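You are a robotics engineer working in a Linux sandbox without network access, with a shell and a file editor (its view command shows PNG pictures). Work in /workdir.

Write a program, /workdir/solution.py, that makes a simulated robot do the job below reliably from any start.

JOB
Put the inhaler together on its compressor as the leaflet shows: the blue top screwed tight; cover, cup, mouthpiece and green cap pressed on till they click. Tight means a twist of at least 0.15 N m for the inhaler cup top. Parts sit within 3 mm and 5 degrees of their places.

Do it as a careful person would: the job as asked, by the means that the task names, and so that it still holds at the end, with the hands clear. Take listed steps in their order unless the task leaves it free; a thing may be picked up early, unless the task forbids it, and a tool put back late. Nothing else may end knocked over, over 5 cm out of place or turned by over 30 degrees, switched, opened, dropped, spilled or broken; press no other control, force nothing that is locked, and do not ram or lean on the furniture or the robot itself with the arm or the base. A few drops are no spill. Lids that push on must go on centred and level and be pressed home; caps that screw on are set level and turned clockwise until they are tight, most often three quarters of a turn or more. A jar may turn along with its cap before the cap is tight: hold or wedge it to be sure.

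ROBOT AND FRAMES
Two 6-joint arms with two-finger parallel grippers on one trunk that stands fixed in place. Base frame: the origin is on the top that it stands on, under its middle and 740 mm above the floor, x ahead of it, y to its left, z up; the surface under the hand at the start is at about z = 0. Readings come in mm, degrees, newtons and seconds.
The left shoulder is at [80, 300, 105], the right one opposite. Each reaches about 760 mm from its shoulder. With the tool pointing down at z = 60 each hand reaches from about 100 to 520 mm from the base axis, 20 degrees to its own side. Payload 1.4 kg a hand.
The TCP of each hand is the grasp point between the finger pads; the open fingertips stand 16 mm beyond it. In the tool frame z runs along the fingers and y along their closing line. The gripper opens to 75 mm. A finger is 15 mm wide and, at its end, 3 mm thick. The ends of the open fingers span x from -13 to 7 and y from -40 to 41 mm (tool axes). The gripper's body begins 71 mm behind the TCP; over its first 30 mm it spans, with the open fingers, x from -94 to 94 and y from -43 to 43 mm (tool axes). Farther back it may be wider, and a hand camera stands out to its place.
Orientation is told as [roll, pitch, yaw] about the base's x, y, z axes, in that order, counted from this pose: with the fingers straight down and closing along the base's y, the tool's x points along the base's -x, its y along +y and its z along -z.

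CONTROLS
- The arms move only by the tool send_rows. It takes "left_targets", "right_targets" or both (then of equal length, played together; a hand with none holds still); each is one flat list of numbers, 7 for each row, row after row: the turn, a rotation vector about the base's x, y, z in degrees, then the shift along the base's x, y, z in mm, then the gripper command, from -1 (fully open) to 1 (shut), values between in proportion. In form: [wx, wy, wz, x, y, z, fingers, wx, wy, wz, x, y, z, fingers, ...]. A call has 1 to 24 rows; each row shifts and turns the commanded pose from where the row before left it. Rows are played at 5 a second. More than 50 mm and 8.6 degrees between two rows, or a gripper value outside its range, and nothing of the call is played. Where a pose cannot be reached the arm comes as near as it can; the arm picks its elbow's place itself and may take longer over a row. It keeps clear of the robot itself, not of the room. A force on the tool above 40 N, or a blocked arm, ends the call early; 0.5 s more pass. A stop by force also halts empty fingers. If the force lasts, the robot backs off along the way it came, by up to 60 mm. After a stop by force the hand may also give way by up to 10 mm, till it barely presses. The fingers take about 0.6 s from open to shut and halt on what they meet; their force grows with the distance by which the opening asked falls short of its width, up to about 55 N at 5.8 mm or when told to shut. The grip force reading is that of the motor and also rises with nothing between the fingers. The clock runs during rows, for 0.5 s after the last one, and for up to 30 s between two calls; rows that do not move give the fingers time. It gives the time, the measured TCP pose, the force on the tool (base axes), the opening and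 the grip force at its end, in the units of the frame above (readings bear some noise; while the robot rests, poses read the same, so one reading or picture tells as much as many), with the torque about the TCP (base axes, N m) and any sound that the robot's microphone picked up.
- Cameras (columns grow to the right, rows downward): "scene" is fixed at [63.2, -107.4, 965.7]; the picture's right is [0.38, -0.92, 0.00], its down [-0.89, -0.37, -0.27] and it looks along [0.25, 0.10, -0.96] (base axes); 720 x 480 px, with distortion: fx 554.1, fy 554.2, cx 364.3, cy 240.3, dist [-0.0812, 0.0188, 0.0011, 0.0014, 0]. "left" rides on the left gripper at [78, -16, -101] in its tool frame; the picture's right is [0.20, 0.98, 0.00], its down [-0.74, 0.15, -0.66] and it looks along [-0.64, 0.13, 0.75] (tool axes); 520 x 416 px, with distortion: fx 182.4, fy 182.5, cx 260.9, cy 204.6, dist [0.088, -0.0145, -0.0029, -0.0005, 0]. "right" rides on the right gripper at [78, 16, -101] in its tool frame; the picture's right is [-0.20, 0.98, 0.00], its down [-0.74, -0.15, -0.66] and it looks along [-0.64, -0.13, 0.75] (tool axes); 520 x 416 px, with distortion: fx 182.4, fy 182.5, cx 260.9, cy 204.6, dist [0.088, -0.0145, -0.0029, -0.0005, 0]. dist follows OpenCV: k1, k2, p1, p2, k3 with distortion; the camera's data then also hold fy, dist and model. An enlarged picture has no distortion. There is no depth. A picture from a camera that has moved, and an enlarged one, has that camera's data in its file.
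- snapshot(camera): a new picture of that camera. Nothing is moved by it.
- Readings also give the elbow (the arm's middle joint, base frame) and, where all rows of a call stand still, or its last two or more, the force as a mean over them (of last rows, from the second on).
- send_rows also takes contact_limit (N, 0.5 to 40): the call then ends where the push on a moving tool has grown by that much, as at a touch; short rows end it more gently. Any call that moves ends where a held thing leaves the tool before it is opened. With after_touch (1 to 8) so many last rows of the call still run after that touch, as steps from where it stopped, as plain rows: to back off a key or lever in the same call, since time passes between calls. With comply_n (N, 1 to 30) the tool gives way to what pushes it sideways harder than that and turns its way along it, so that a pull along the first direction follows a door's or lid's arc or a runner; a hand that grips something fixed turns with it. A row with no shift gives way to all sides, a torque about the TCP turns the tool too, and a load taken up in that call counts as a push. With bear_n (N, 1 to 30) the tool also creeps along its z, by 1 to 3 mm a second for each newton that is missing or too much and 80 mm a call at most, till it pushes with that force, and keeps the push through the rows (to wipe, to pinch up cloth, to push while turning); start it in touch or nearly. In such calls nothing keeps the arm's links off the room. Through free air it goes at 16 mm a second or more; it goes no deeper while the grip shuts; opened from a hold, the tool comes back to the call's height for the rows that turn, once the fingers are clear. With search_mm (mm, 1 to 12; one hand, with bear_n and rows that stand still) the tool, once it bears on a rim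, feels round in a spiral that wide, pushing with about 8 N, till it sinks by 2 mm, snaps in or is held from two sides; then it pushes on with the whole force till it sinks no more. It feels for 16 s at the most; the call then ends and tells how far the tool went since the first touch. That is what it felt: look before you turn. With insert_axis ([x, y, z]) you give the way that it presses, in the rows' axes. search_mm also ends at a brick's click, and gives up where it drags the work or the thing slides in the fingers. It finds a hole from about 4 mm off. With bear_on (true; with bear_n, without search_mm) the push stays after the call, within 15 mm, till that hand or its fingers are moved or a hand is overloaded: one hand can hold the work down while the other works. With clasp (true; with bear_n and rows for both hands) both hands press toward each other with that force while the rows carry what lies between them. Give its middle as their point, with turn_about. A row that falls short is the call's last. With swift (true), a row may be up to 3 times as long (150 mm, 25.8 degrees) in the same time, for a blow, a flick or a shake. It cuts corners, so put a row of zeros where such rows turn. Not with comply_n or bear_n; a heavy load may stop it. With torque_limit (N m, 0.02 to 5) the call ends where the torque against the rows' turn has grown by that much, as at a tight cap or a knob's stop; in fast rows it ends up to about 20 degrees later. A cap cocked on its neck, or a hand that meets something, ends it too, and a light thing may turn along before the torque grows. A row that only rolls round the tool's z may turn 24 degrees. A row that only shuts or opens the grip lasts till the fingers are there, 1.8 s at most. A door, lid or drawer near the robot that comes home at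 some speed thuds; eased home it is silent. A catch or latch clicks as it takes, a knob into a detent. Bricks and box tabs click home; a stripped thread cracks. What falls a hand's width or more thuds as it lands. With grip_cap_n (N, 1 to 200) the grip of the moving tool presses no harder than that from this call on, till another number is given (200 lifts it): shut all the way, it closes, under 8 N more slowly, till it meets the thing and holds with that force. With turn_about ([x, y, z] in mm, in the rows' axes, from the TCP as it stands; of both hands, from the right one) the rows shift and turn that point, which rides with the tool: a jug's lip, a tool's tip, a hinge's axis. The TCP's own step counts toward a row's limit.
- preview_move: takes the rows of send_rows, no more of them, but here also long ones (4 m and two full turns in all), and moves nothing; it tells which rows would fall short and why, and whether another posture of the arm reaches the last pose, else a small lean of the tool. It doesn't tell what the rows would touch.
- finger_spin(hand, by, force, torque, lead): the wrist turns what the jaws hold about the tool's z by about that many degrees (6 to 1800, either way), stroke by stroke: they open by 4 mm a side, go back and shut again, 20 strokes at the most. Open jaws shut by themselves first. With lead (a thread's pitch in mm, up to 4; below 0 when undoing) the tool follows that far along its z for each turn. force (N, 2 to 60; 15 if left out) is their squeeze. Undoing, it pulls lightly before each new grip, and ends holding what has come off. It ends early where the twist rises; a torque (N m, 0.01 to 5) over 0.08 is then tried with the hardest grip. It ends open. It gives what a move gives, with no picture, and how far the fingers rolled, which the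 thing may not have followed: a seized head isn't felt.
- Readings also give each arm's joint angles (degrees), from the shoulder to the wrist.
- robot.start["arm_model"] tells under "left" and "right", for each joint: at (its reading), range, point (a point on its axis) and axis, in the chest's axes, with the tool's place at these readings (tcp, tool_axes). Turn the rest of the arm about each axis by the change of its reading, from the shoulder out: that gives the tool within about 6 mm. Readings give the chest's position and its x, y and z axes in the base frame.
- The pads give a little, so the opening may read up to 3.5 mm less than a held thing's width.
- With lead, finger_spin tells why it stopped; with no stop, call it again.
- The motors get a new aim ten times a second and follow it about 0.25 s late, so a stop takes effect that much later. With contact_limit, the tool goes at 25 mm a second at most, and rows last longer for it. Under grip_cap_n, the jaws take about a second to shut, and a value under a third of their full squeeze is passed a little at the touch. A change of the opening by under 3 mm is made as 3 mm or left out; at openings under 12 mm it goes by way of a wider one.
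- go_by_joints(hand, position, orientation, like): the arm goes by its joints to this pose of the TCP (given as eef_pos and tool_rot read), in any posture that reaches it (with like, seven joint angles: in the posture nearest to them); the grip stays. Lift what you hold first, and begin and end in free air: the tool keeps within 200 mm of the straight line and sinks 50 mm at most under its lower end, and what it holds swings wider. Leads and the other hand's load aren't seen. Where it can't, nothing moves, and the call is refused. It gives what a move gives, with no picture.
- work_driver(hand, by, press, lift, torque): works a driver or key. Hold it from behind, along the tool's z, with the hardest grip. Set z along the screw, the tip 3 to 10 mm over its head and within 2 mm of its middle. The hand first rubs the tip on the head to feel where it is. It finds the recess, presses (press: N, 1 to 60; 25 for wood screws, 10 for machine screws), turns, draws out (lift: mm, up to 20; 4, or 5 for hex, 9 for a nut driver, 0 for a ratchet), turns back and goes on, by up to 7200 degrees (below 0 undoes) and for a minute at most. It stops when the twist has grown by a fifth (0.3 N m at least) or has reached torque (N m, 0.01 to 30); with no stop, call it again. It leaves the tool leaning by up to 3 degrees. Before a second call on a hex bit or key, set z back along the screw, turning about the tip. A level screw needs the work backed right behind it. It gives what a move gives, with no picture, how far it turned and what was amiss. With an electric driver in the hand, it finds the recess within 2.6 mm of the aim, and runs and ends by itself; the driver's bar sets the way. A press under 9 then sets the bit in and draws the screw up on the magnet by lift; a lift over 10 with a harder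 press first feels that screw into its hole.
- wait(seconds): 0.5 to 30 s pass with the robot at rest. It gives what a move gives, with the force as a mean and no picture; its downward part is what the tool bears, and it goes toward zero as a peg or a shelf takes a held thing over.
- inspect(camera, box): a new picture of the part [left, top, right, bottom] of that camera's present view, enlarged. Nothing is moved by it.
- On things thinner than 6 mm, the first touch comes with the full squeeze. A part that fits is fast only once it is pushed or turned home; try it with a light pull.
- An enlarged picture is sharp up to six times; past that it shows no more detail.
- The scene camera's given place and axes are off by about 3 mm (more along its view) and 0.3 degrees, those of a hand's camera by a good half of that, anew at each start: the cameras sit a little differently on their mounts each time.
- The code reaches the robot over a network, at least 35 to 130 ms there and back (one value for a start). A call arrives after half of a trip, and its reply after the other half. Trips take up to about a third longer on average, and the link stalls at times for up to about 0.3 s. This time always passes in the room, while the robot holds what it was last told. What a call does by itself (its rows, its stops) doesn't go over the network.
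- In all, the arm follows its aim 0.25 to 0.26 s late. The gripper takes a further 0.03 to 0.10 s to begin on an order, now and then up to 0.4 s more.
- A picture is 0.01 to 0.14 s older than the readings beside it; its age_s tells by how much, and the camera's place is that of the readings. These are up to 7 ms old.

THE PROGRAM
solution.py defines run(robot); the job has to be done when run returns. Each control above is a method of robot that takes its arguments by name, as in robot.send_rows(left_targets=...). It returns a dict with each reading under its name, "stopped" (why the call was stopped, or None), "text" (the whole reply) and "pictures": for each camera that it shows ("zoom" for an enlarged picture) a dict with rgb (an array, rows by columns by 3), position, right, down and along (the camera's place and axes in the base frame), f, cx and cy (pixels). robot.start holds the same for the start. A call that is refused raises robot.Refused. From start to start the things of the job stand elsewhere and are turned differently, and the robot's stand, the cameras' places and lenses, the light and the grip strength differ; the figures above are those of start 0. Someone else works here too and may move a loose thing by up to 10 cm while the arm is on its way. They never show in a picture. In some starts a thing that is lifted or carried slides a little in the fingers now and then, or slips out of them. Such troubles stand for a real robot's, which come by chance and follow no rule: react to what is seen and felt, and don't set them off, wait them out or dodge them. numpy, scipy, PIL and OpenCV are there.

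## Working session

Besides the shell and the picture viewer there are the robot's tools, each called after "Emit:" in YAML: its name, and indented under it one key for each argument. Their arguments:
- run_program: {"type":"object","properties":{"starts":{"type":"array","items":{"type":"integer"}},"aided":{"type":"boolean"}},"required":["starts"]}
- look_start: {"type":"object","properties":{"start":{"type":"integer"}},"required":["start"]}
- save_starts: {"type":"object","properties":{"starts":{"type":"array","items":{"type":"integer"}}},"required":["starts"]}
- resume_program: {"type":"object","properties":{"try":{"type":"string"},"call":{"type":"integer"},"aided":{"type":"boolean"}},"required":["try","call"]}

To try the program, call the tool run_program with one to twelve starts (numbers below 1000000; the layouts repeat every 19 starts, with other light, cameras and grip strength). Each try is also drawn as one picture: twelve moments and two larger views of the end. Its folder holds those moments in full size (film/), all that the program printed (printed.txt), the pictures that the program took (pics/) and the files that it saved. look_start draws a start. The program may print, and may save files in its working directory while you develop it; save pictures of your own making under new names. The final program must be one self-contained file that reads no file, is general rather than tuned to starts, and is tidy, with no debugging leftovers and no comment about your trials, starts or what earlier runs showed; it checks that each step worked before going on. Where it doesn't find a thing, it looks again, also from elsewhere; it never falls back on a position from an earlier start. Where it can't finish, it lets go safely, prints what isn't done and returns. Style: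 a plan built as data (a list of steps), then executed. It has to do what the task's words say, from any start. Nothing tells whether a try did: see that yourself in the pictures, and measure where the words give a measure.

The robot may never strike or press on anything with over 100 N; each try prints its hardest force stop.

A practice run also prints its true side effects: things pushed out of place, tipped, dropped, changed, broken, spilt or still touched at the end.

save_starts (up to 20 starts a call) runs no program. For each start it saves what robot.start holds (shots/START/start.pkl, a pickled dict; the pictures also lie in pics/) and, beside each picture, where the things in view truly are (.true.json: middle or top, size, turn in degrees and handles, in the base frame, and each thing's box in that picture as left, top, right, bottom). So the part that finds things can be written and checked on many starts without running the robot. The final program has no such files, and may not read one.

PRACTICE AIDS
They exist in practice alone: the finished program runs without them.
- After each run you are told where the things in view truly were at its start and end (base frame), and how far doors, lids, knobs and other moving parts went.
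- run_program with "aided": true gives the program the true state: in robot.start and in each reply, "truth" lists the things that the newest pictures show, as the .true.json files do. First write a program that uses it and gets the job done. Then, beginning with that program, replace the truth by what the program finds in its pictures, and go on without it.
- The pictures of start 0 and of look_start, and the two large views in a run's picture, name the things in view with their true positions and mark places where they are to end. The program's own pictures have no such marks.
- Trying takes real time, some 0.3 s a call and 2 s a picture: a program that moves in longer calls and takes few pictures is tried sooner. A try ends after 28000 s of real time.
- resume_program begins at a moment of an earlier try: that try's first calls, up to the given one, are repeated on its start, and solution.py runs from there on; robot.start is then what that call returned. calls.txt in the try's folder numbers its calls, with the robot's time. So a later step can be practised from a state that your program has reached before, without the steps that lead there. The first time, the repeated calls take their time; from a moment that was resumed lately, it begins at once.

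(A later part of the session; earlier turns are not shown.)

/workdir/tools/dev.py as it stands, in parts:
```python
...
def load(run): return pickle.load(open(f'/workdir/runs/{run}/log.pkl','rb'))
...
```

```bash
cd /workdir && cat src/geo.py src/exp_common.py
```

```text
import math
from collections import namedtuple

import cv2
import numpy as np
from scipy.spatial import ConvexHull
from scipy.spatial.transform import Rotation

UP = np.array([0.0, 0.0, 1.0])
TOOL_DOWN = np.diag([-1.0, 1.0, -1.0])
SIDE = {"left": 1.0, "right": -1.0}
OTHER = {"left": "right", "right": "left"}


# ---------------------------------------------------------------- geometry

def unit(v):
    v = np.asarray(v, float)
    return v / max(np.linalg.norm(v), 1e-12)


def turn(rotvec_deg):
    return cv2.Rodrigues(np.radians(np.asarray(rotvec_deg, float)))[0]


def turn_of(R):
    return np.degrees(Rotation.from_matrix(R).as_rotvec())


def angle(a, b):
    return math.degrees(math.atan2(np.linalg.norm(np.cross(a, b)), np.dot(a, b)))


def swing(a, b):
    """The least rotation that takes direction a to direction b."""
    return turn(unit(np.cross(a, b)) * angle(a, b))


def heading(deg):
    return np.array([math.cos(math.radians(deg)), math.sin(math.radians(deg)), 0.0])


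def bearing(v):
    return math.degrees(math.atan2(v[1], v[0]))


def wrap(deg):
    return (deg + 180.0) % 360.0 - 180.0


def pose(R=None, p=(0, 0, 0)):
    T = np.eye(4)
    if R is not None:
        T[:3, :3] = R
    T[:3, 3] = p
    return T


def inv(T):
    return pose(T[:3, :3].T, -T[:3, :3].T @ T[:3, 3])


def apply(T, points):
    return np.asarray(points, float) @ T[:3, :3].T + T[:3, 3]


def shifted(T, by):
    return pose(T[:3, :3], T[:3, 3] + by)


def turned(T, rotvec_deg, about):
    R = turn(rotvec_deg)
    return pose(R @ T[:3, :3], about + R @ (T[:3, 3] - about))


def gap(A, B):
    """Distance (mm) and angle (degrees) between two poses."""
    return np.linalg.norm(A[:3, 3] - B[:3, 3]), np.linalg.norm(turn_of(A[:3, :3] @ B[:3, :3].T))


def blend(A, B, s):
    return pose(turn(turn_of(B[:3, :3] @ A[:3, :3].T) * s) @ A[:3, :3], A[:3, 3] + (B[:3, 3] - A[:3, 3]) * s)


def axes(z, x_hint):
    z = unit(z)
    x = unit(np.asarray(x_hint, float) - np.dot(x_hint, z) * z)
    return np.column_stack([x, np.cross(z, x), z])


def tool_axes(yaw, lean=0.0):
    """Fingers down with the camera behind them, seen along yaw; then leaning forward by lean."""
    return turn([0, 0, yaw]) @ turn([0, -lean, 0]) @ TOOL_DOWN


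# ---------------------------------------------------------------- arm kinematics

UPPER_ARM, FOREARM, WRIST_LINK = 264.0, math.hypot(245.0, 60.0), 74.0
FOREARM_RISE = math.degrees(math.atan2(60.0, 245.0))
WRIST_IN_TOOL = np.array([-44.0, 0.0, -166.2])
JOINT_LOW = np.array([-148.0, -88.0, 2.0, -88.0, 2.0, -118.0])
JOINT_HIGH = np.array([173.0, 118.0, 175.0, 88.0, 178.0, 118.0])


def chain(hand, q):
    """Tool pose, joint points and joint axes for six joint angles."""
    s = SIDE[hand]
    out = heading(-s * q[0])
    across = np.array([-out[1], out[0], 0.0])
    foot = np.array([60.0, 300.0 * s, 105.0])
    shoulder = foot + 20.0 * out
    a = math.radians(q[1])
    elbow = shoulder + UPPER_ARM * (math.sin(a) * out + math.cos(a) * UP)
    a = math.radians(q[1] + q[2] - FOREARM_RISE)
    knuckle = elbow + FOREARM * (math.sin(a) * out + math.cos(a) * UP)
    link = np.column_stack([out, across, UP]) @ turn([0, q[1] + q[2] + q[3] - 180.0, 0])
    wrist = knuckle - WRIST_LINK * link[:, 2]
    R = link @ turn([s * (q[4] - 90.0), 0, 0]) @ turn([0, 0, s * q[5]]) @ TOOL_DOWN
    points = np.array([foot, shoulder, elbow, knuckle, wrist, wrist])
    joint_axes = np.array([-s * UP, across, across, across, s * link[:, 0], -s * R[:, 2]])
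    return pose(R, wrist - R @ WRIST_IN_TOOL), points, joint_axes


def joints_for(hand, T):
    """Joint angles for a tool pose with the elbow up, or None where it is too far."""
    s = SIDE[hand]
    R = T[:3, :3]
    w = T[:3, 3] + R @ WRIST_IN_TOOL - (60.0, 300.0 * s, 105.0)
    yaw = math.atan2(w[1], w[0])
    c, n = math.cos(yaw), math.sin(yaw)
    z_out, z_across = c * R[0, 2] + n * R[1, 2], c * R[1, 2] - n * R[0, 2]
    lean = math.atan2(z_out, -R[2, 2])
    side = math.asin(max(-1.0, min(1.0, z_across)))
    r = math.hypot(w[0], w[1]) - 20.0 - WRIST_LINK * math.sin(lean)
    h = w[2] + WRIST_LINK * math.cos(lean)
    d = math.hypot(r, h)
    if not 40.0 < d < UPPER_ARM + FOREARM:
        return None
    q2 = math.degrees(math.atan2(r, h) - math.acos((UPPER_ARM ** 2 + d * d - FOREARM ** 2) / (2 * UPPER_ARM * d)))
    q3 = FOREARM_RISE + math.degrees(math.acos((d * d - UPPER_ARM ** 2 - FOREARM ** 2) / (2 * UPPER_ARM * FOREARM)))
    ahead = np.array([c * math.cos(lean), n * math.cos(lean), math.sin(lean)])
    q6 = math.degrees(math.atan2(-ahead @ R[:, 1], -ahead @ R[:, 0]))
    return np.array([-s * math.degrees(yaw), q2, q3, 180.0 - math.degrees(lean) - q2 - q3,
                     90.0 + s * math.degrees(side), s * q6])


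def joint_room(hand, T):
    """Degrees left to the nearest joint limit or stretched elbow; below zero where T is out of reach."""
    q = joints_for(hand, T)
    if q is None:
        return -90.0
    return min((q - JOINT_LOW).min(), (JOINT_HIGH - q).min(), q[2] - FOREARM_RISE - 15.0, (70.0 - abs(q[4] - 90.0)))
import pickle, time
np.set_printoptions(precision=2,suppress=True,linewidth=200)
def rd(r,h):
    return pose(Rotation.from_euler('xyz',r[h+'_tool_rot'],degrees=True).as_matrix()@TOOL_DOWN,r[h+'_eef_pos'])
class X:
    def __init__(s,robot):
        s.robot=robot; s.r=robot.start
        s.cmd={h:rd(s.r,h) for h in SIDE}; s.g={h:-1.0 for h in SIDE}; s.log=[]; s.moves=[]
    def rep(s,h,tag=''):
        r=s.r; T=rd(r,h)
        print(f"{tag:14s} t={r['t']:.1f} {h} pos",T[:3,3],'err',T[:3,3]-s.cmd[h][:3,3],'rot',turn_of(T[:3,:3]@s.cmd[h][:3,:3].T),'F',r[h+'_contact_force'],'M',r[h+'_ft_torque'],'op',r[h+'_opening'],r[h+'_finger_force'],r['stopped'] or '')
    def go(s,h,T,g=None,step=30,ang=6,tail=0,tag='',**kw):
        if g is not None: s.g[h]=g
        A=s.cmd[h]; d,a=gap(A,T); n=max(1,int(math.ceil(max(d/step,a/ang))))
        row=list(turn_of(T[:3,:3]@A[:3,:3].T)/n)+list((T[:3,3]-A[:3,3])/n)+[s.g[h]]
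        rows=[row]*n+[[0]*6+[s.g[h]]]*tail
        for i in range(0,len(rows),24):
            s.r=s.robot.send_rows(**{h+'_targets':[float(v) for r in rows[i:i+24] for v in r]},**kw)
        s.cmd[h]=T
        s.moves.append(dict(h=h,cmd=T,tag=tag,r={k:v for k,v in s.r.items() if k not in('pictures','text')}))
        if tag: s.rep(h,tag)
        return s.r
    def by(s,h,d,**kw): return s.go(h,shifted(s.cmd[h],np.array(d,float)),**kw)
    def pic(s,cam,box=None,tag=''):
        r=s.robot.snapshot(camera=cam) if box is None else s.robot.inspect(camera=cam,box=[float(b) for b in box])
        p=list(r['pictures'].values())[0]
        s.log.append(dict(tag=tag,cam=cam,pic=p,r={k:v for k,v in {**s.r,**r}.items() if k!='pictures'}))
        return p
    def save(s): pickle.dump(s.log,open('log.pkl','wb')); pickle.dump(s.moves,open('moves.pkl','wb'))

def box(uv,z,W=520,H=416):
    w,h=W/z/2,H/z/2
    u=min(max(uv[0],w),W-w); v=min(max(uv[1],h),H-h)
    return [u-w,v-h,u+w,v+h]
```

```bash
cd /workdir && cat src/vision.py src/models.py tools/dev.py tools/pm.py
```

```text
# ---------------------------------------------------------------- pictures

def colour_features(rgb):
    """Log brightness, red-green and yellow-blue of each pixel."""
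    v = np.log(np.asarray(rgb, np.float32) / 255.0 + 0.06)
    r, g, b = v[..., 0], v[..., 1], v[..., 2]
    return np.stack([(r + g + b) / 3, r - g, (r + g) / 2 - b], -1)


class View:
    """A picture with its camera. told is the pose that the robot gives, T the best known one."""

    def __init__(self, pic):
        self.rgb = pic["rgb"]
        R = np.column_stack([pic["right"], pic["down"], pic["along"]])
        self.told = pose(Rotation.from_matrix(R).as_matrix(), pic["position"])
        self.T = self.told.copy()
        self.f = np.array([pic["f"], pic.get("fy", pic["f"])], float)
        self.c = np.array([pic["cx"], pic["cy"]], float) - 0.5
        self.dist = None if pic.get("dist") is None else np.array(pic["dist"], float)
        self.size = np.array(self.rgb.shape[1::-1], float)
        self.features = cv2.GaussianBlur(colour_features(self.rgb), (0, 0), 0.7)
        self.screens = []

    @property
    def eye(self):
        return self.T[:3, 3]

    def pixels(self, local):
        xy = local[..., :2] / np.maximum(local[..., 2:], 1.0)
        if self.dist is not None:
            k1, k2, p1, p2, k3 = self.dist
            x, y = np.clip(xy[..., 0], -2, 2), np.clip(xy[..., 1], -2, 2)
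            r2 = np.minimum(x * x + y * y, 4.0)
            k = 1 + r2 * (k1 + r2 * (k2 + r2 * k3))
            xy = np.stack([x * k + 2 * p1 * x * y + p2 * (r2 + 2 * x * x),
                           y * k + p1 * (r2 + 2 * y * y) + 2 * p2 * x * y], -1)
        return xy * self.f + self.c

    def project(self, points):
        return self.pixels(apply(inv(self.T), points))

    def shows(self, points, margin=4.0):
        local = apply(inv(self.T), points)
        uv = self.pixels(local)
        return (local[..., 2] > 25.0) & np.all((uv > margin) & (uv < self.size - 1 - margin), -1)

    def ray(self, uv):
        goal = (np.asarray(uv, float) - self.c) / self.f
        xy = goal.copy()
        for _ in range(12):
            xy = xy + goal - (self.pixels(np.concatenate([xy * 100, np.full(xy.shape[:-1] + (1,), 100.0)], -1))
                              - self.c) / self.f
        return np.concatenate([xy, np.ones(xy.shape[:-1] + (1,))], -1) @ self.T[:3, :3].T

    def on_level(self, uv, z):
        d = self.ray(uv)
        return self.eye + d * ((z - self.eye[2]) / d[..., 2:])

    def sample(self, uv, image=None):
        uv = np.asarray(uv, np.float32)
        flat = uv.reshape(-1, uv.shape[-2], 2)
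        out = cv2.remap(self.features if image is None else image, flat[..., 0], flat[..., 1], cv2.INTER_LINEAR,
                        borderMode=cv2.BORDER_REPLICATE)
        return out.reshape(uv.shape[:-1] + (-1,))


# ---------------------------------------------------------------- shapes
# A shape gives its edges as seen from an eye, one row each: point (3), tangent (3), way out (3), kind.
# The way out points away from the shape's own colour.

OUTLINE, CREASE, BRIGHTER_OUT, DARKER_OUT = range(4)


def edge_rows(points, tangents, outward, kind):
    points = np.atleast_2d(points)
    n = len(points)
    return np.column_stack([points, np.broadcast_to(tangents, (n, 3)), np.broadcast_to(outward, (n, 3)),
                            np.broadcast_to(kind, n)])


def line_rows(a, b, outward, kind, step):
    a, b = np.asarray(a, float), np.asarray(b, float)
    n = max(1, int(round(np.linalg.norm(b - a) / step)))
    return edge_rows(a + np.outer((np.arange(n) + 0.5) / n, b - a), unit(b - a), outward, kind)


def ring(radius, step):
    a = np.linspace(0, 2 * math.pi, max(10, int(2 * math.pi * radius / step)), endpoint=False)
    zero = np.zeros_like(a)
    return np.column_stack([np.cos(a), np.sin(a), zero]), np.column_stack([-np.sin(a), np.cos(a), zero])


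class Shape:
    centre, radius, colour, clear = np.zeros(3), 1.0, None, False

    def depth(self, points):
        """Signed distance to the surface, below zero inside."""
        raise NotImplementedError

    def edges(self, eye, step):
        return np.zeros((0, 10))

    def hides(self, eye, points, grown=0.0):
        """Which points lie behind the shape as seen from the eye."""
        d = eye - points
        length = np.linalg.norm(d, axis=1)
        d = d / length[:, None]
        along = np.einsum("ij,ij->i", self.centre - points, d)
        half2 = (self.radius + grown) ** 2 - np.sum((self.centre - points) ** 2, 1) + along ** 2
        half = np.sqrt(np.maximum(half2, 0))
        at, end = np.maximum(along - half, 0.4), np.minimum(along + half, length)
        hidden = np.zeros(len(points), bool)
        live = np.flatnonzero((half2 > 0) & (at < end))
        while len(live):
            reach = self.depth(points[live] + d[live] * at[live, None]) - grown
            hidden[live] = reach < -0.2
            at[live] += np.maximum(reach, 0.4 + 0.03 * at[live] * (reach > -0.2) * (at[live] < 30))
            live = live[~hidden[live] & (at[live] < end[live])]
        return hidden


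class Lathe(Shape):
    """A turned solid. The profile (r, z, sharp) runs up the outside, then down the inside."""

    def __init__(self, profile, colour=None, clear=False):
        self.profile = np.array([tuple(p) + (1,) * (3 - len(p)) for p in profile], float)
        self.colour, self.clear = colour, clear
        rz = self.profile[:, :2]
        self.low, self.high, self.wide = rz[:, 1].min(), rz[:, 1].max(), rz[:, 0].max()
        self.centre = np.array([0, 0, (self.low + self.high) / 2])
        self.radius = np.hypot(rz[:, 0], rz[:, 1] - self.centre[2]).max()
        self.spans = np.roll(rz, -1, 0) - rz
        self.normals = self.spans[:, ::-1] * (1, -1) / np.maximum(np.linalg.norm(self.spans, axis=1), 1e-9)[:, None]
        mask = np.zeros((int((self.high - self.low + 8) * 10), int((self.wide + 4) * 10)), np.uint8)
        cv2.fillPoly(mask, [np.round((rz + (0, 4 - self.low)) * 10).astype(np.int32)], 1)
        self.field = (cv2.distanceTransform(1 - mask, cv2.DIST_L2, 5)
                      - np.maximum(cv2.distanceTransform(mask, cv2.DIST_L2, 5) - 1, 0)) / 10

    def depth(self, points):
        r, z = np.hypot(points[..., 0], points[..., 1]), points[..., 2] - self.low + 4
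        rows, cols = self.field.shape
        ri, zi = np.minimum(r, (cols - 1) / 10), np.clip(z, 0, (rows - 1) / 10)
        near = self.field[np.rint(zi * 10).astype(int), np.rint(ri * 10).astype(int)]
        far = np.hypot(np.maximum(r - self.wide, 0), np.maximum(np.abs(points[..., 2] - self.centre[2])
                                                                - (self.high - self.low) / 2, 0))
        return np.where(far > 0, np.maximum(near, far), near)

    def edges(self, eye, step):
        rows = [np.zeros((0, 10))]
        far, way = math.hypot(eye[0], eye[1]), math.atan2(eye[1], eye[0])
        for i, (r, z, sharp) in enumerate(self.profile):
            before, after, span = self.normals[i - 1], self.normals[i], self.spans[i]
            if r > 0:
                out, tangent = ring(r, step)
                points = out * r + UP * z
                n0, n1 = out * before[0] + UP * before[1], out * after[0] + UP * after[1]
                sight = eye - points
                sight /= np.linalg.norm(sight, axis=1)[:, None]
                f0, f1 = np.sum(n0 * sight, 1), np.sum(n1 * sight, 1)
                convex = before[0] * after[1] - before[1] * after[0] > 0
                outline = (f0 * f1 < 0) & convex
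                crease = (f0 > 0.05) & (f1 > 0.05) & (sharp > 0)
                keep = (outline | crease) & (sharp >= 0)
                rows.append(edge_rows(points, tangent, n0 + n1, np.where(outline, OUTLINE, CREASE))[keep])
            if abs(span[1]) > 0.8 and after[0] > 0 and far > 1e-6 and sharp >= 0:
                c = (after[0] * r + after[1] * (z - eye[2])) / (after[0] * far)
                if abs(c) < 1:
                    for a in (way + math.acos(c), way - math.acos(c)):
                        out = np.array([math.cos(a), math.sin(a), 0.0])
                        rows.append(line_rows(out * r + UP * z, out * (r + span[0]) + UP * (z + span[1]),
                                              out * after[0] + UP * after[1], OUTLINE, step))
        return np.vstack(rows)


class Block(Shape):
    """A box with rounded edges."""

    def __init__(self, low, high, rounding, colour=None):
        low, high = np.array(low, float), np.array(high, float)
        self.centre, self.half, self.rounding = (low + high) / 2, (high - low) / 2 - rounding, rounding
        self.radius, self.colour = np.linalg.norm(self.half) + rounding, colour

    def depth(self, points):
        d = np.abs(points - self.centre) - self.half
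        return np.linalg.norm(np.maximum(d, 0), axis=-1) + np.minimum(d.max(-1), 0) - self.rounding

    def edges(self, eye, step):
        rows = [np.zeros((0, 10))]
        for k in range(3):
            i, j = (k + 1) % 3, (k + 2) % 3
            for si, sj in ((1, 1), (1, -1), (-1, 1), (-1, -1)):
                middle, along = self.centre.copy(), np.eye(3)[k] * self.half[k]
                middle[[i, j]] += si * self.half[i], sj * self.half[j]
                d = (eye - middle)[[i, j]]
                spread = math.acos(min(1.0, self.rounding / np.linalg.norm(d)))
                for a in (math.atan2(d[1], d[0]) + spread, math.atan2(d[1], d[0]) - spread):
                    n = np.zeros(3)
                    n[[i, j]] = math.cos(a), math.sin(a)
                    if n[i] * si >= 0 and n[j] * sj >= 0 and n[2] > -0.05:
                        on = middle + n * self.rounding
                        rows.append(line_rows(on - along, on + along, n, OUTLINE, step * 2))
        return np.vstack(rows)


class Print(Shape):
    """Flat markings: straight lines (a, b, way out, kind) and circles (middle, radius, kind) facing one way."""

    def __init__(self, facing, lines=(), circles=(), spacing=1.0):
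        self.facing, self.lines, self.circles, self.spacing = np.array(facing, float), lines, circles, spacing

    def depth(self, points):
        return np.full(points.shape[:-1], 1e3)

    def hides(self, eye, points, grown=0.0):
        return np.zeros(len(points), bool)

    def edges(self, eye, step):
        rows = [line_rows(a, b, out, kind, step * self.spacing) for a, b, out, kind in self.lines]
        for middle, radius, kind in self.circles:
            out, tangent = ring(radius, step)
            rows.append(edge_rows(middle + out * radius, tangent, out, kind))
        rows = np.vstack(rows)
        sight = eye - rows[:, :3]
        return rows[sight @ self.facing > 0.12 * np.linalg.norm(sight, axis=1)]


class Hull(Shape):
    """The convex solid round some corners."""

    def __init__(self, corners):
        self.corners = np.array(corners, float)
        self.planes = np.unique(ConvexHull(self.corners).equations.round(6), axis=0)
        self.centre = self.corners.mean(0)
        self.radius = np.linalg.norm(self.corners - self.centre, axis=1).max()

    def depth(self, points):
        return (points @ self.planes[:, :3].T + self.planes[:, 3]).max(-1)

    def hides(self, eye, points, grown=0.0):
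        start = points @ self.planes[:, :3].T + self.planes[:, 3] - grown
        rate = (eye - points) @ self.planes[:, :3].T
        at = -start / np.where(np.abs(rate) < 1e-9, 1e-9, rate)
        return np.where(rate < 0, at, 0).max(1) < np.where(rate >= 0, at, 1).min(1).clip(max=1)


class Group(Shape):
    """Shapes, each with its own placing (which may also stretch it)."""

    def __init__(self, members, colour=None):
        self.members = [(m, np.eye(4)) if isinstance(m, Shape) else m for m in members]
        self.members = [(shape, M, np.linalg.inv(M)) for shape, M in self.members]
        self.colour = colour

    def depth(self, points):
        return np.min([shape.depth(apply(back, points)) for shape, _, back in self.members], 0)

    def hides(self, eye, points, grown=0.0):
        hidden = np.zeros(len(points), bool)
        for shape, _, back in self.members:
            hidden |= shape.hides(apply(back, eye), apply(back, points), grown)
        return hidden

    def edges(self, eye, step):
        rows = []
        for shape, M, back in self.members:
            e = shape.edges(apply(back, eye), step)
            rows.append(np.column_stack([apply(M, e[:, :3]), e[:, 3:6] @ M[:3, :3].T, e[:, 6:9] @ back[:3, :3], e[:, 9]]))
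        return np.vstack(rows)


# ---------------------------------------------------------------- fitting shapes to pictures

def visible_edges(view, shape, T, others=()):
    """The shape's edges that the view can show, in the world's frame."""
    eye = apply(inv(T), view.eye)
    step = float(np.clip(max(np.linalg.norm(eye), 110.0) / view.f[0] * 6.0, 1.0, 4.0))
    e = shape.edges(eye, step)
    e = e[view.shows(apply(T, e[:, :3]))]
    e = e[~shape.hides(eye, e[:, :3])]
    e = np.column_stack([apply(T, e[:, :3]), e[:, 3:6] @ T[:3, :3].T, e[:, 6:9] @ T[:3, :3].T, e[:, 9]])
    for grown, screens in ((0.0, others), (1.5, view.screens)):
        for other, where in screens:
            if len(e) and not other.clear:
                back = inv(where)
                e = e[~other.hides(apply(back, view.eye), apply(back, e[:, :3]), grown)]
    return e


class Strips:
    """Edge strength along short lines across a shape's expected edges, and how a motion shifts those edges."""

    def __init__(self, view, shape, T, others, motions, pivot, reach):
        e = visible_edges(view, shape, T, others)
        self.uv = view.project(e[:, :3])
        tangent = view.project(e[:, :3] + 0.2 * e[:, 3:6]) - self.uv
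        length = np.linalg.norm(tangent, axis=1)
        keep = length > 0.25 * np.median(length) if len(e) else np.zeros(0, bool)
        e, self.uv, tangent = e[keep], self.uv[keep], tangent[keep] / length[keep, None]
        self.count = len(e)
        if not self.count:
            return
        points, kind = e[:, :3], e[:, 9]
        normal = tangent[:, ::-1] * (1, -1)
        outward = np.sum((view.project(points + 0.2 * e[:, 6:9]) - self.uv) * normal, 1)
        self.normal = normal = normal * np.where(outward < 0, -1, 1)[:, None]
        moves = motions[:, None, :3] + np.cross(np.radians(motions[:, None, 3:]), points - pivot)
        self.slopes = np.sum((view.project(points + 0.01 * moves) - self.uv) * normal, -1).T * 100
        self.half = int(np.clip(reach * np.percentile(np.linalg.norm(self.slopes, axis=1), 90), 4, 70)) + 3
        across = np.arange(-self.half, self.half + 1)
        centre = self.uv[:, None] + normal[:, None] * across[:, None]
        a, b, c = (view.sample(centre + tangent[:, None] * t) for t in (-1.7, 0.0, 1.7))
        colours = (a + b + c) / 3
        slope = np.gradient(colours, axis=1) * (1.0, 0.8, 0.8)
        self.raw = np.linalg.norm(slope, axis=-1)
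        strength = np.maximum(self.raw - 0.7 * np.linalg.norm((c - a) * (1.0, 0.8, 0.8), axis=-1) / 3.4, 0)
        wanted = np.select([kind == BRIGHTER_OUT, kind == DARKER_OUT], [1, -1], 0)[:, None]
        strength *= (wanted * slope[..., 0] >= 0) & np.all((centre > 1) & (centre < view.size - 2), -1)
        peak = np.zeros_like(strength, bool)
        peak[:, 1:-1] = (self.raw[:, 1:-1] >= self.raw[:, :-2]) & (self.raw[:, 1:-1] > self.raw[:, 2:])
        floor = np.where(kind == CREASE, 0.016, 0.03)[:, None]
        self.score = peak * strength ** 2 / (strength ** 2 + floor ** 2)
        if shape.colour is not None:
            alike = likeness(colours, shape.colour)
            inner, outer = np.roll(alike, 2, 1), np.roll(alike, -2, 1)
            self.score *= np.select([kind[:, None] == OUTLINE, kind[:, None] == CREASE],
                                    [(0.2 + 0.8 * inner) * (1 - 0.3 * outer), 0.1 + 0.6 * inner * outer], 1.0)
        self.kind = kind

    def spread(self, width):
        out = self.score.copy()
        for k in range(1, int(2.5 * width) + 1):
            w = math.exp(-0.5 * (k / width) ** 2)
            np.maximum(out[:, k:], w * self.score[:, :-k], out=out[:, k:])
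            np.maximum(out[:, :-k], w * self.score[:, k:], out=out[:, :-k])
        out[:, 0] = out[:, -1] = 0
        return out

    def total(self, table, steps):
        at = np.clip(np.rint(steps @ self.slopes.T).astype(int) + self.half, 0, 2 * self.half)
        return table[np.arange(self.count), at].sum(1)

    def nearest(self, expected, width):
        """Offset and weight of the best edge near the expected offset of each strip."""
        across = np.arange(-self.half, self.half + 1)
        near = self.score * np.exp(-0.5 * ((across - expected[:, None]) / width) ** 2)
        k = np.clip(near.argmax(1), 1, 2 * self.half - 1)
        i = np.arange(self.count)
        a, b, c = self.raw[i, k - 1], self.raw[i, k], self.raw[i, k + 1]
        return across[k] + np.clip(0.5 * (c - a) / np.maximum(2 * b - a - c, 1e-6), -0.6, 0.6), near[i, k]


def likeness(features, colour):
    """How much pixels look like a colour (red-green, yellow-blue, spread of each)."""
    d = (features[..., 1:] - colour[:2]) / colour[2:]
    return 1 / (1 + np.sum(d * d, -1) ** 2)


def motions_of(shifts=(), turns=()):
    """The motions that a fit may use, each of its likely size: shifts in mm, turns in degrees."""
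    return np.array([np.r_[v, 0, 0, 0] for v in shifts] + [np.r_[0, 0, 0, v] for v in turns], float)


Fit = namedtuple("Fit", "move support count spread")


def fit(items, motions, pivot, others=(), searches=2):
    """The rigid move that lays shapes on their edges. items: (view, shape, pose, weight)."""
    rng = np.random.default_rng(0)
    x = np.zeros(len(motions))

    def move_of(x):
        m = x @ motions
        return shifted(turned(np.eye(4), m[3:], pivot), m[:3])

    def strips_at(x, reach):
        M = move_of(x)
        out = []
        for view, shape, T, weight in items:
            screens = list(others) + [(s, M @ P) for v, s, P, _ in items if v is view and s is not shape]
            out.append((Strips(view, shape, M @ T, screens, motions, apply(M, pivot), reach), weight))
        return [(s, w) for s, w in out if s.count]

    for search in range(searches):
        size = 0.4 ** search
        strips = strips_at(x, 2.5 * size)
        if not strips:
            break
        count = sum(s.count * w for s, w in strips)
        pool = np.vstack([np.zeros(len(x)), rng.normal(size=(1200, len(x))) * size])
        for narrow in (0.3, 0.2, 0.12, 0.07, 0.04, 0.02):
            scores = sum(w * s.total(s.spread(max(1.0, narrow * s.half * 0.45)), pool) for s, w in strips) / count
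            best = pool[np.argsort(0.004 * np.sum((pool + x) ** 2, 1) - scores)[:40]]
            a, b, c = best[rng.integers(0, 40, (3, 500))]
            pool = np.vstack([best, a + 0.5 * (b - c) + rng.normal(size=a.shape) * narrow * size * 0.4])
        x = x + best[0]
    normal_matrix, support, count = np.eye(len(x)), 0.0, 0
    for widths in ((2.5, 2.0, 1.5), (1.5, 1.2, 1.2)):
        strips = strips_at(x, 0.0)
        step = np.zeros(len(x))
        for width in widths:
            normal_matrix, pull, support, count = np.eye(len(x)), -x, 0.0, 0
            for s, w in strips:
                offset, weight = s.nearest(s.slopes @ step, width)
                support, count = support + w * weight.sum(), count + w * s.count
                weight = weight * w * 0.25
                normal_matrix = normal_matrix + s.slopes.T @ (s.slopes * weight[:, None])
                pull = pull + s.slopes.T @ (offset * weight)
            step = np.linalg.solve(normal_matrix, pull)
        x = x + step
    return Fit(move_of(x), support / max(count, 1), count, motions.T @ np.linalg.solve(normal_matrix, motions))
# ---------------------------------------------------------------- the things

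def board_shape(x=260.0,y=130.0):
    lines = []
    for s in (1, -1):
        lines += [((-x + 12, s * y, 8), (x - 12, s * y, 8), (0, s, 0), BRIGHTER_OUT),
                  ((s * x, -y + 12, 8), (s * x, y - 12, 8), (s, 0, 0), BRIGHTER_OUT)]
    return Print(UP, lines, spacing=2.0)
BOARD=board_shape()
import pickle, sys, os, time, json
for _f in ('geo','vision','models')+tuple(os.environ.get('MORE','').split()):
    exec(compile(open(f'/workdir/src/{_f}.py').read(),f'/workdir/src/{_f}.py','exec'))
np.set_printoptions(precision=2,suppress=True,linewidth=200)
def load(run): return pickle.load(open(f'/workdir/runs/{run}/log.pkl','rb'))
def truth(r,key):
    return [o for o in r['truth'] if key in o['name']][0]
def draw(view,things,scale=2,others=(),crop=None):
    im=cv2.resize(view.rgb[...,::-1],None,fx=scale,fy=scale,interpolation=cv2.INTER_CUBIC).copy(); allp=[]
    for shape,T in things:
        e=visible_edges(view,shape,T,list(others)+[(s,P) for s,P in things if s is not shape])
        uv=(view.project(e[:,:3])+0.5)*scale-0.5; allp.append(uv)
        for p,k in zip(uv,e[:,9]):
            cv2.circle(im,tuple(np.round(p*16).astype(int)),14,[(0,0,255),(0,255,0),(255,0,255),(0,255,255)][int(k)],-1,cv2.LINE_AA,4)
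    if crop and len(allp[0]):
        uv=allp[0]; c=(uv.min(0)+uv.max(0))/2; r=int(np.ptp(uv,axis=0).max()*0.56+8)
        im=cv2.resize(cv2.getRectSubPix(im,(2*r,2*r),tuple(map(float,c))),(crop,crop),interpolation=cv2.INTER_AREA)
    if view.eye[2]<600: im=im[::-1,::-1].copy()
    return im
def sheet(ims,cols,path,W=None):
    if W: ims=[cv2.resize(i,None,fx=W/i.shape[1],fy=W/i.shape[1],interpolation=cv2.INTER_AREA) for i in ims]
    H=max(i.shape[0] for i in ims); W=max(i.shape[1] for i in ims)
    M=np.zeros((-(-len(ims)//cols)*H,cols*W,3),np.uint8)
    for k,im in enumerate(ims): M[k//cols*H:k//cols*H+im.shape[0],k%cols*W:k%cols*W+im.shape[1]]=im
    cv2.imwrite(path,M)
def truth0(s,key):
    return [o for k in range(1) for o in json.load(open(f'/workdir/shots/{s%19}/pics/000_scene.true.json'))['things'] if key in o['name']][0]
MOUNT0={'left':pose(turn([-34.37,-27.96,74.68]),[77.6,-16.3,-101.6]),'right':pose(turn([-29.52,-36.27,96.82]),[77.7,16.1,-101.7])}
def rd(r,h):
    return pose(Rotation.from_euler('xyz',r[h+'_tool_rot'],degrees=True).as_matrix()@TOOL_DOWN,r[h+'_eef_pos'])
def ortho(v,T,ax,rng,s,off=0,grid=20,gain=1.0):
    """resample view on the plane of frame T spanned by axes ax; rng=(a0,a1,b0,b1)"""
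    a=np.arange(rng[0],rng[1],1/s); b=np.arange(rng[3],rng[2],-1/s); A,B=np.meshgrid(a,b)
    P=np.full(A.shape+(3,),float(off)); P[...,ax[0]]=A; P[...,ax[1]]=B
    uv=v.project(apply(T,P)).astype(np.float32)
    im=cv2.remap(v.rgb[...,::-1].copy(),uv[...,0],uv[...,1],cv2.INTER_CUBIC)
    if gain!=1: im=(255*(im/255.)**(1/gain)).astype(np.uint8)
    ov=im.copy()
    for g in range(int(math.ceil(rng[0]/grid))*grid,int(rng[1]),grid):
        c=int((g-rng[0])*s); cv2.line(ov,(c,0),(c,im.shape[0]),(0,255,255),1); cv2.putText(im,str(g),(c+1,10),0,0.35,(0,0,255))
    for g in range(int(math.ceil(rng[2]/grid))*grid,int(rng[3]),grid):
        c=int((rng[3]-g)*s); cv2.line(ov,(0,c),(im.shape[1],c),(0,255,255),1); cv2.putText(im,str(g),(1,c-1),0,0.35,(0,0,255))
    return cv2.addWeighted(im,0.72,ov,0.28,0)
# parametric models for bundle adjustment
P0=dict(
 comp=dict(hx=85,hy=55,top=76,bot=11,rnd=8,cx=40,dr=22,sr=4,st=89,sc=1.5,fx=-47,fr=15.2,fh=86,fc=1.5,fi=10,fic=1.2,ffl=77),
 filter=dict(r=9.4,h=22,c=1.2,cz=1.2),
 cover=dict(r=18.3,h=26,rt=16,zc=23),
 cap=dict(r=14.4,h=13,rt=12.5,zc=11),
 cone=dict(r=12.5,z1=2,r2=7.5,z2=7,r3=7,z3=25,r4=5.3,z4=31,r5=5,z5=45,r6=4.3,h=46),
 top=dict(r=21.8,z1=14,r2=13.5,z2=22,z3=26,r4=11,z5=40.5,r6=10,h=42,ri=8.5),
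 mouth=dict(r=14.5,z1=38,r2=11.3,z2=44.7,r3=10.2,h=46,ri=8.3,sz=22,sa=15,k=1.33,a0=9.3,l1=24,a1=8.6,l2=40,a2=7,l3=47.5,a3=8,l4=51,ai=6,rb=11.4),
 cup=dict(r=19,rb=17.5,zb=1.5,z1=38,rt=18.2,h=48,ri=16,rtt=17.2),
)
def build(n,p):
    globals().update({'_'+k:v for k,v in p.items()}); g=type('G',(),p)
    if n=='comp':
        return Group([Block((-g.hx,-g.hy,g.bot),(g.hx,g.hy,g.top),g.rnd),Print(UP,circles=[(np.array([g.cx,0,g.top]),g.dr,OUTLINE)]),
          (Lathe([(0,g.top-1,-1),(g.sr,g.top-1,-1),(g.sr,g.top,1),(g.sr,g.st-g.sc,0),(g.sr-g.sc,g.st,0),(0,g.st)]),pose(p=(g.cx,0,0))),
          (Lathe([(0,g.top-1,-1),(g.fr,g.top-1,-1),(g.fr,g.top,1),(g.fr,g.fh-g.fc),(g.fr-g.fc,g.fh),(g.fi+g.fic,g.fh),(g.fi,g.fh-g.fic),(g.fi,g.ffl),(0,g.ffl)]),pose(p=(g.fx,0,0)))])
    if n=='filter': return Lathe([(0,0),(g.r-g.c,0),(g.r,g.cz),(g.r,g.h-g.cz),(g.r-g.c,g.h),(0,g.h)])
    if n in('cover','cap'): return Lathe([(0,0),(g.r,0),(g.r,g.zc),(g.rt,g.h),(0,g.h)])
    if n=='cone': return Lathe([(0,0),(g.r,0),(g.r,g.z1),(g.r2,g.z2),(g.r3,g.z3,0),(g.r4,g.z4,0),(g.r5,g.z5),(g.r6,g.h),(0,g.h)])
    if n=='top': return Lathe([(0,0),(g.r,0),(g.r,g.z1),(g.r2,g.z2),(g.r2,g.z3),(g.r4,g.z3),(g.r4,g.z5),(g.r6,g.h),(g.ri,g.h),(g.ri,20,-1),(0,20)])
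    if n=='cup': return Lathe([(0,0),(g.rb,0),(g.r,g.zb),(g.r,g.z1),(g.rt,g.z1,0),(g.rt,g.h-1,0),(g.rtt,g.h),(g.ri,g.h),(g.ri,20,-1),(0,20)])
    if n=='mouth':
        body=Lathe([(0,16),(g.rb,16,-1),(g.rb,0),(g.r,0),(g.r,g.z1),(g.r2,g.z1),(g.r2,g.z2),(g.r3,g.h),(g.ri,g.h),(g.ri,20,-1),(0,20)])
        sp=Lathe([(0,9,-1),(g.a0,9,-1),(g.a0,13,0),(g.a1,g.l1,0),(g.a2,g.l2,0),(g.a2,g.l3),(g.a3,g.l3),(g.a3,g.l4),(g.ai,g.l4),(g.ai,30,-1),(0,30)])
        d=np.array([math.cos(math.radians(g.sa)),0,math.sin(math.radians(g.sa))])
        return Group([body,(sp,pose(axes(d,[0,1,0])@np.diag([g.k,1,1]),(0,0,g.sz)))])
KEY=dict(comp='compr',filter='felt',cover='cover',cap='valve',cone='cone',top='cup top',mouth='mouth',cup='medic')
```

```bash
cd /workdir && cat tools/ba.py; ls start0/pics shots/0 shots/0/pics; cat shots/0/pics/000_scene.true.json | head -c 3500; python3 - <<'E'
import pickle
d=pickle.load(open('/workdir/ba.pkl','rb')) if False else None
E
```

```text
exec(open('tools/dev.py').read()); exec(open('tools/pm.py').read())
from scipy.spatial import cKDTree
import scipy.sparse as sp, scipy.sparse.linalg as spl
def finger(s,op):
    pts=[(x,s*(op/2+t),z) for x,z,th in ((7,16,3),(-5,16,3),(7,-5,7),(-24,-5,7),(7,-52,30),(-70,-52,30)) for t in (0,th)]
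    return Hull(pts)
RAIL=Hull([(x,y,z) for x in(-94,11) for y in(-70,70) for z in(-52,-90)])
def screens(v,h,op=75):
    T=v.T@inv(MOUNT0[h]); v.screens=[(finger(1,op),T),(finger(-1,op),T),(RAIL,T)]
def setup():
    stations=[];objs={}
    S={n:build(n,p) for n,p in P0.items()}
    for s in (0,17):
        L=load(f'004_start{s}'); b=truth0(s,'board'); B=pose(turn([0,0,b['yaw']]),b['centre'][:2]+[0])
        v=View(L[0]['pic']); f=fit([(v,BOARD,B,1)],motions_of(np.eye(3)*5,np.eye(3)*[.3,.3,1]),B[:3,3])
        B=turned(B,[0,0,turn_of(f.move[:3,:3])[2]],B[:3,3]); objs[s,'board']=B
        f=fit([(v,BOARD,B,1)],motions_of(np.eye(3)*5,np.eye(3)*[.3,.3,.01]),B[:3,3]); E=inv(f.move)
        vs=[View(l['pic']) for l in L[:9]]
        for w in vs: w.T=E@w.T
        stations.append(dict(s=s,views=vs,tags=[l['tag'] for l in L[:9]],h='scene',ids=list(range(9))))
        for n,k in KEY.items():
            o=truth0(s,k); c=np.array(o['centre']); z=[w for w,l in zip(vs,L) if k in l['tag']][0]
            if n=='comp': c0=[pose(turn([0,0,o['yaw']]),[c[0],c[1],0])]
            elif o['tilt']==0 and n!='mouth': c0=[pose(p=[c[0],c[1],o['foot_top_z'][0]])]
            else:
                mid=np.array([18.5,0,23]) if n=='mouth' else np.array([0,0,o['size'][2]/2]); c0=[]
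                for a in range(0,360,15):
                    for R in ([turn([0,0,a])] if o['tilt']==0 else [axes(heading(a),heading(a+90*sg)) for sg in ((1,-1) if n=='mouth' else (1,))]):
                        c0.append(pose(R,c-R@mid))
            best=None
            for T in c0:
                f=fit([(z,S[n],T,1)],motions_of(np.eye(3)[:2]*2,[UP*(6 if len(c0)>1 else 1)]),c,searches=2)
                if best is None or f.support>best[0]: best=(f.support,f.move@T)
            objs[s,n]=best[1]; print(s,n,round(best[0],2))
        for i in range(9,len(L),2):
            h=L[i]['cam']; v,z=View(L[i]['pic']),View(L[i+1]['pic']); tcp=(v.T@inv(MOUNT0[h]))[:3,3]
            off={(0,'left'):[1.2,-.5,.5,-1,.9,-1.8],(0,'right'):[1.1,.5,0,-.5,1.3,-3.6],(17,'left'):[1,-1,1,-1.2,1.5,1.6],(17,'right'):[0,-.8,1,-1.5,-.3,1.6]}[s,h]
            Tt=v.T@inv(MOUNT0[h]); E=chain(h,joints_for(h,Tt)+off)[0]@inv(Tt); v.T=E@v.T; z.T=E@z.T
            n0=[n for n,k in KEY.items() if k in L[i]['tag']][0]
            if s==17 and h=='right' and n0=='cup': objs[s,'cup2']=shifted(objs[s,'cup'],[4,-1,0])
            for it in (3,1):
                screens(v,h); screens(z,h)
                items=[(v,BOARD,objs[s,'board'],1)]+[(v,S[n],objs[s,n],1) for n in KEY if n!='cup']+([(z,S[n0],objs[s,n0],.5)] if it==1 and not (s==17 and n0=='cup') else [])
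                f=fit(items,motions_of(np.eye(3)*it,np.eye(3)*it*.4),tcp); E=inv(f.move); v.T=E@v.T; z.T=E@z.T
            screens(v,h); screens(z,h)
            stations.append(dict(s=s,views=[v,z],tags=['',L[i]['tag']],h=h,ids=[i,i+1]))
    objs[17,'cup']=objs.pop((17,'cup2')); 
    return stations,objs
def adjust(stations,objs,P,widths,fixed=()):
    idx={};n=0
    for k in range(len(stations)): idx['st',k]=n;n+=6
    for k in objs: idx[k]=n;n+=6
    for nm in P:
        for q in P[nm]: idx[nm,q]=n;n+=1
    I6=np.eye(6)
    for width in widths:
        S={nm:build(nm,p) for nm,p in P.items()}; S['board']=BOARD
        D={nm:{q:build(nm,{**p,q:p[q]+(.002 if q=='k' else .04)}) for q in p} for nm,p in P.items()}
        H=np.zeros((n,n)); g=np.zeros(n); tot={}
        for k,st in enumerate(stations):
            s=st['s']
            for v,tag in zip(st['views'],st['tags']):
                for nm in S:
                    if nm=='cup' and s==17 and (st['h']!='right' or st['ids'][0]<45): continue
                    T=objs[s,nm]; piv=T[:3,3]
                    if nm not in('board','comp') and not v.shows(piv[None])[0]: continue
                    others=[(S[m],objs[s,m]) for m in S if m!=nm]
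                    z=Strips(v,S[nm],T,others,I6,piv,0.0) if width<3 else Strips(v,S[nm],T,others,I6,piv,2.0)
                    if z.count<5: continue
                    off,w=z.nearest(np.zeros(z.count),width*(1 if v.dist is None else .6)); t=tot.setdefault(nm,[0,0,0]); t[0]+=w.sum();t[1]+=z.count; t[2]+=(w*off**2).sum()
                    cp=v.eye; Jc=-z.slopes.copy(); Jc[:,3:]-=np.radians(np.cross(piv-cp,z.slopes[:,:3]))
                    cols=list(range(idx['st',k],idx['st',k]+6))+list(range(idx[s,nm],idx[s,nm]+6)); J=[Jc,z.slopes]
                    if nm in P and v.dist is None:
                        eye=apply(inv(T),v.eye); step=float(np.clip(max(np.linalg.norm(eye),110.0)/v.f[0]*6.0,1.0,4.0))
                        e0=S[nm].edges(eye,step); ii=cKDTree(v.project(apply(T,e0[:,:3]))).query(z.uv)[1]; e0=e0[ii]
                        for q in P[nm]:
                            e=D[nm][q].edges(eye,step); d,jj=cKDTree(e[:,:3]).query(e0[:,:3])
                            sl=np.sum((v.project(apply(T,e[jj,:3]))-z.uv)*z.normal,1)/(.002 if q=='k' else .04)*(d<.1)
                            J.append(sl[:,None]); cols.append(idx[nm,q])
                    J=np.hstack(J); H[np.ix_(cols,cols)]+=J.T@(J*w[:,None]); g[cols]+=J.T@(off*w)
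        pr=np.ones(n)*2.0
        for k in objs:
            a=idx[k]
            if k[1]=='board': pr[a:a+6]=1e8
            elif k[1]=='comp' or abs(objs[k][2,2])>.99: pr[a+2:a+5]=1e8
        for nm in P:
            for q in P[nm]: pr[idx[nm,q]]=1e8 if (nm,q) in fixed else (2000 if q=='k' else 10)
        x=np.linalg.solve(H+np.diag(pr),g)
        for k,st in enumerate(stations):
            m=x[idx['st',k]:][:6]; E=shifted(turned(np.eye(4),m[3:],st['views'][0].eye),m[:3])
            for v in st['views']:
                v.T=E@v.T; v.screens=[(a,E@b) for a,b in v.screens]
        for k in objs:
            m=x[idx[k]:][:6]; objs[k]=shifted(turned(objs[k],m[3:],objs[k][:3,3]),m[:3])
        for nm in P:
            for q in P[nm]: P[nm][q]+=x[idx[nm,q]]
        print(width,{k:(round(float(t[0]/t[1]),2),round(float(np.sqrt(t[2]/t[0])),2)) for k,t in tot.items()})
    for nm in P: print(nm,{k:round(float(v),2) for k,v in P[nm].items()})
def show(stations,objs,P,sel,path,cols=4,size=390):
    ims=[]
    for s,i in sel:
        for st in stations:
            if st['s']==s and i in st['ids']:
                k=st['ids'].index(i); v=st['views'][k]; nm=[n for n,kk in KEY.items() if kk in st['tags'][k]][0]
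                ims.append(draw(v,[(build(nm,P[nm]),objs[s,nm])],3,crop=size))
    sheet(ims,cols,path)
if __name__=='__main__':
    stations,objs=setup(); P={k:dict(v) for k,v in P0.items()}
    adjust(stations,objs,P,[4,4,3,3,2,2,1.5,1.5])
    pickle.dump((stations,objs,P),open('ba.pkl','wb'))
    show(stations,objs,P,[(17,10),(17,36),(0,18),(0,24),(0,30),(0,36),(0,54),(17,50),(0,58),(0,64),(17,58),(17,62)],'pics/a.png')
shots/0:
pics
start.pkl

shots/0/pics:
000_left.json
000_left.png
000_left.true.json
000_right.json
000_right.png
000_right.true.json
000_scene.json
000_scene.png
000_scene.true.json

start0/pics:
000_left.json
000_left.png
000_right.json
000_right.png
000_scene.json
000_scene.png
{"time_s": 0.0, "things": [{"name": "inhaler compressor", "centre": [418.0, -25.0, 49.0], "size": [170.0, 110.0, 81.0], "yaw": 89.0, "tilt": 0, "foot_top_z": [8.0, 89.0], "box": [344, 142, 454, 237]}, {"name": "felt air filter", "centre": [185.0, 12.0, 9.0], "size": [19.0, 19.0, 22.0], "yaw": -91.0, "tilt": 90, "foot_top_z": [-4.0, 22.0], "box": [321, 297, 336, 313]}, {"name": "mist jet cone", "centre": [352.0, 183.0, 31.0], "size": [25.0, 25.0, 46.0], "yaw": -60.0, "tilt": 0, "foot_top_z": [8.0, 54.0], "box": [273, 175, 287, 194]}, {"name": "air filter cover", "centre": [290.0, 127.0, 21.0], "size": [37.0, 37.0, 26.0], "yaw": 45.0, "tilt": 0, "foot_top_z": [8.0, 34.0], "box": [282, 214, 304, 238]}, {"name": "inhaler medicine cup", "centre": [286.0, -98.0, 27.0], "size": [38.0, 38.0, 48.0], "yaw": -12.0, "tilt": 90, "foot_top_z": [8.0, 46.0], "box": [394, 260, 425, 286]}, {"name": "inhaler cup top", "centre": [369.0, -220.0, 29.0], "size": [44.0, 44.0, 42.0], "yaw": -138.0, "tilt": 0, "foot_top_z": [8.0, 50.0], "box": [476, 245, 502, 271]}, {"name": "inhaler mouthpiece", "centre":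 [371.0, -152.0, 31.0], "size": [29.0, 66.0, 46.0], "yaw": -94.0, "tilt": 0, "foot_top_z": [8.0, 54.0], "box": [444, 221, 468, 258]}, {"name": "air valve cap", "centre": [265.0, 263.0, 15.0], "size": [29.0, 29.0, 13.0], "yaw": 148.0, "tilt": 0, "foot_top_z": [8.0, 21.0], "box": [213, 203, 230, 220]}, {"name": "blue work board", "centre": [335.0, 11.0, 11.0], "size": [530.0, 270.0, 21.0], "yaw": -94.0, "tilt": 0, "foot_top_z": [0.0, 21.0], "box": [203, 116, 522, 359]}, {"name": "inhaler leaflet", "centre": [614.0, -44.0, 133.0], "size": [420.0, 193.0, 265.0], "yaw": -88.0, "tilt": 0, "foot_top_z": [0.0, 265.0], "box": [325, -14, 610, 193]}]}
```

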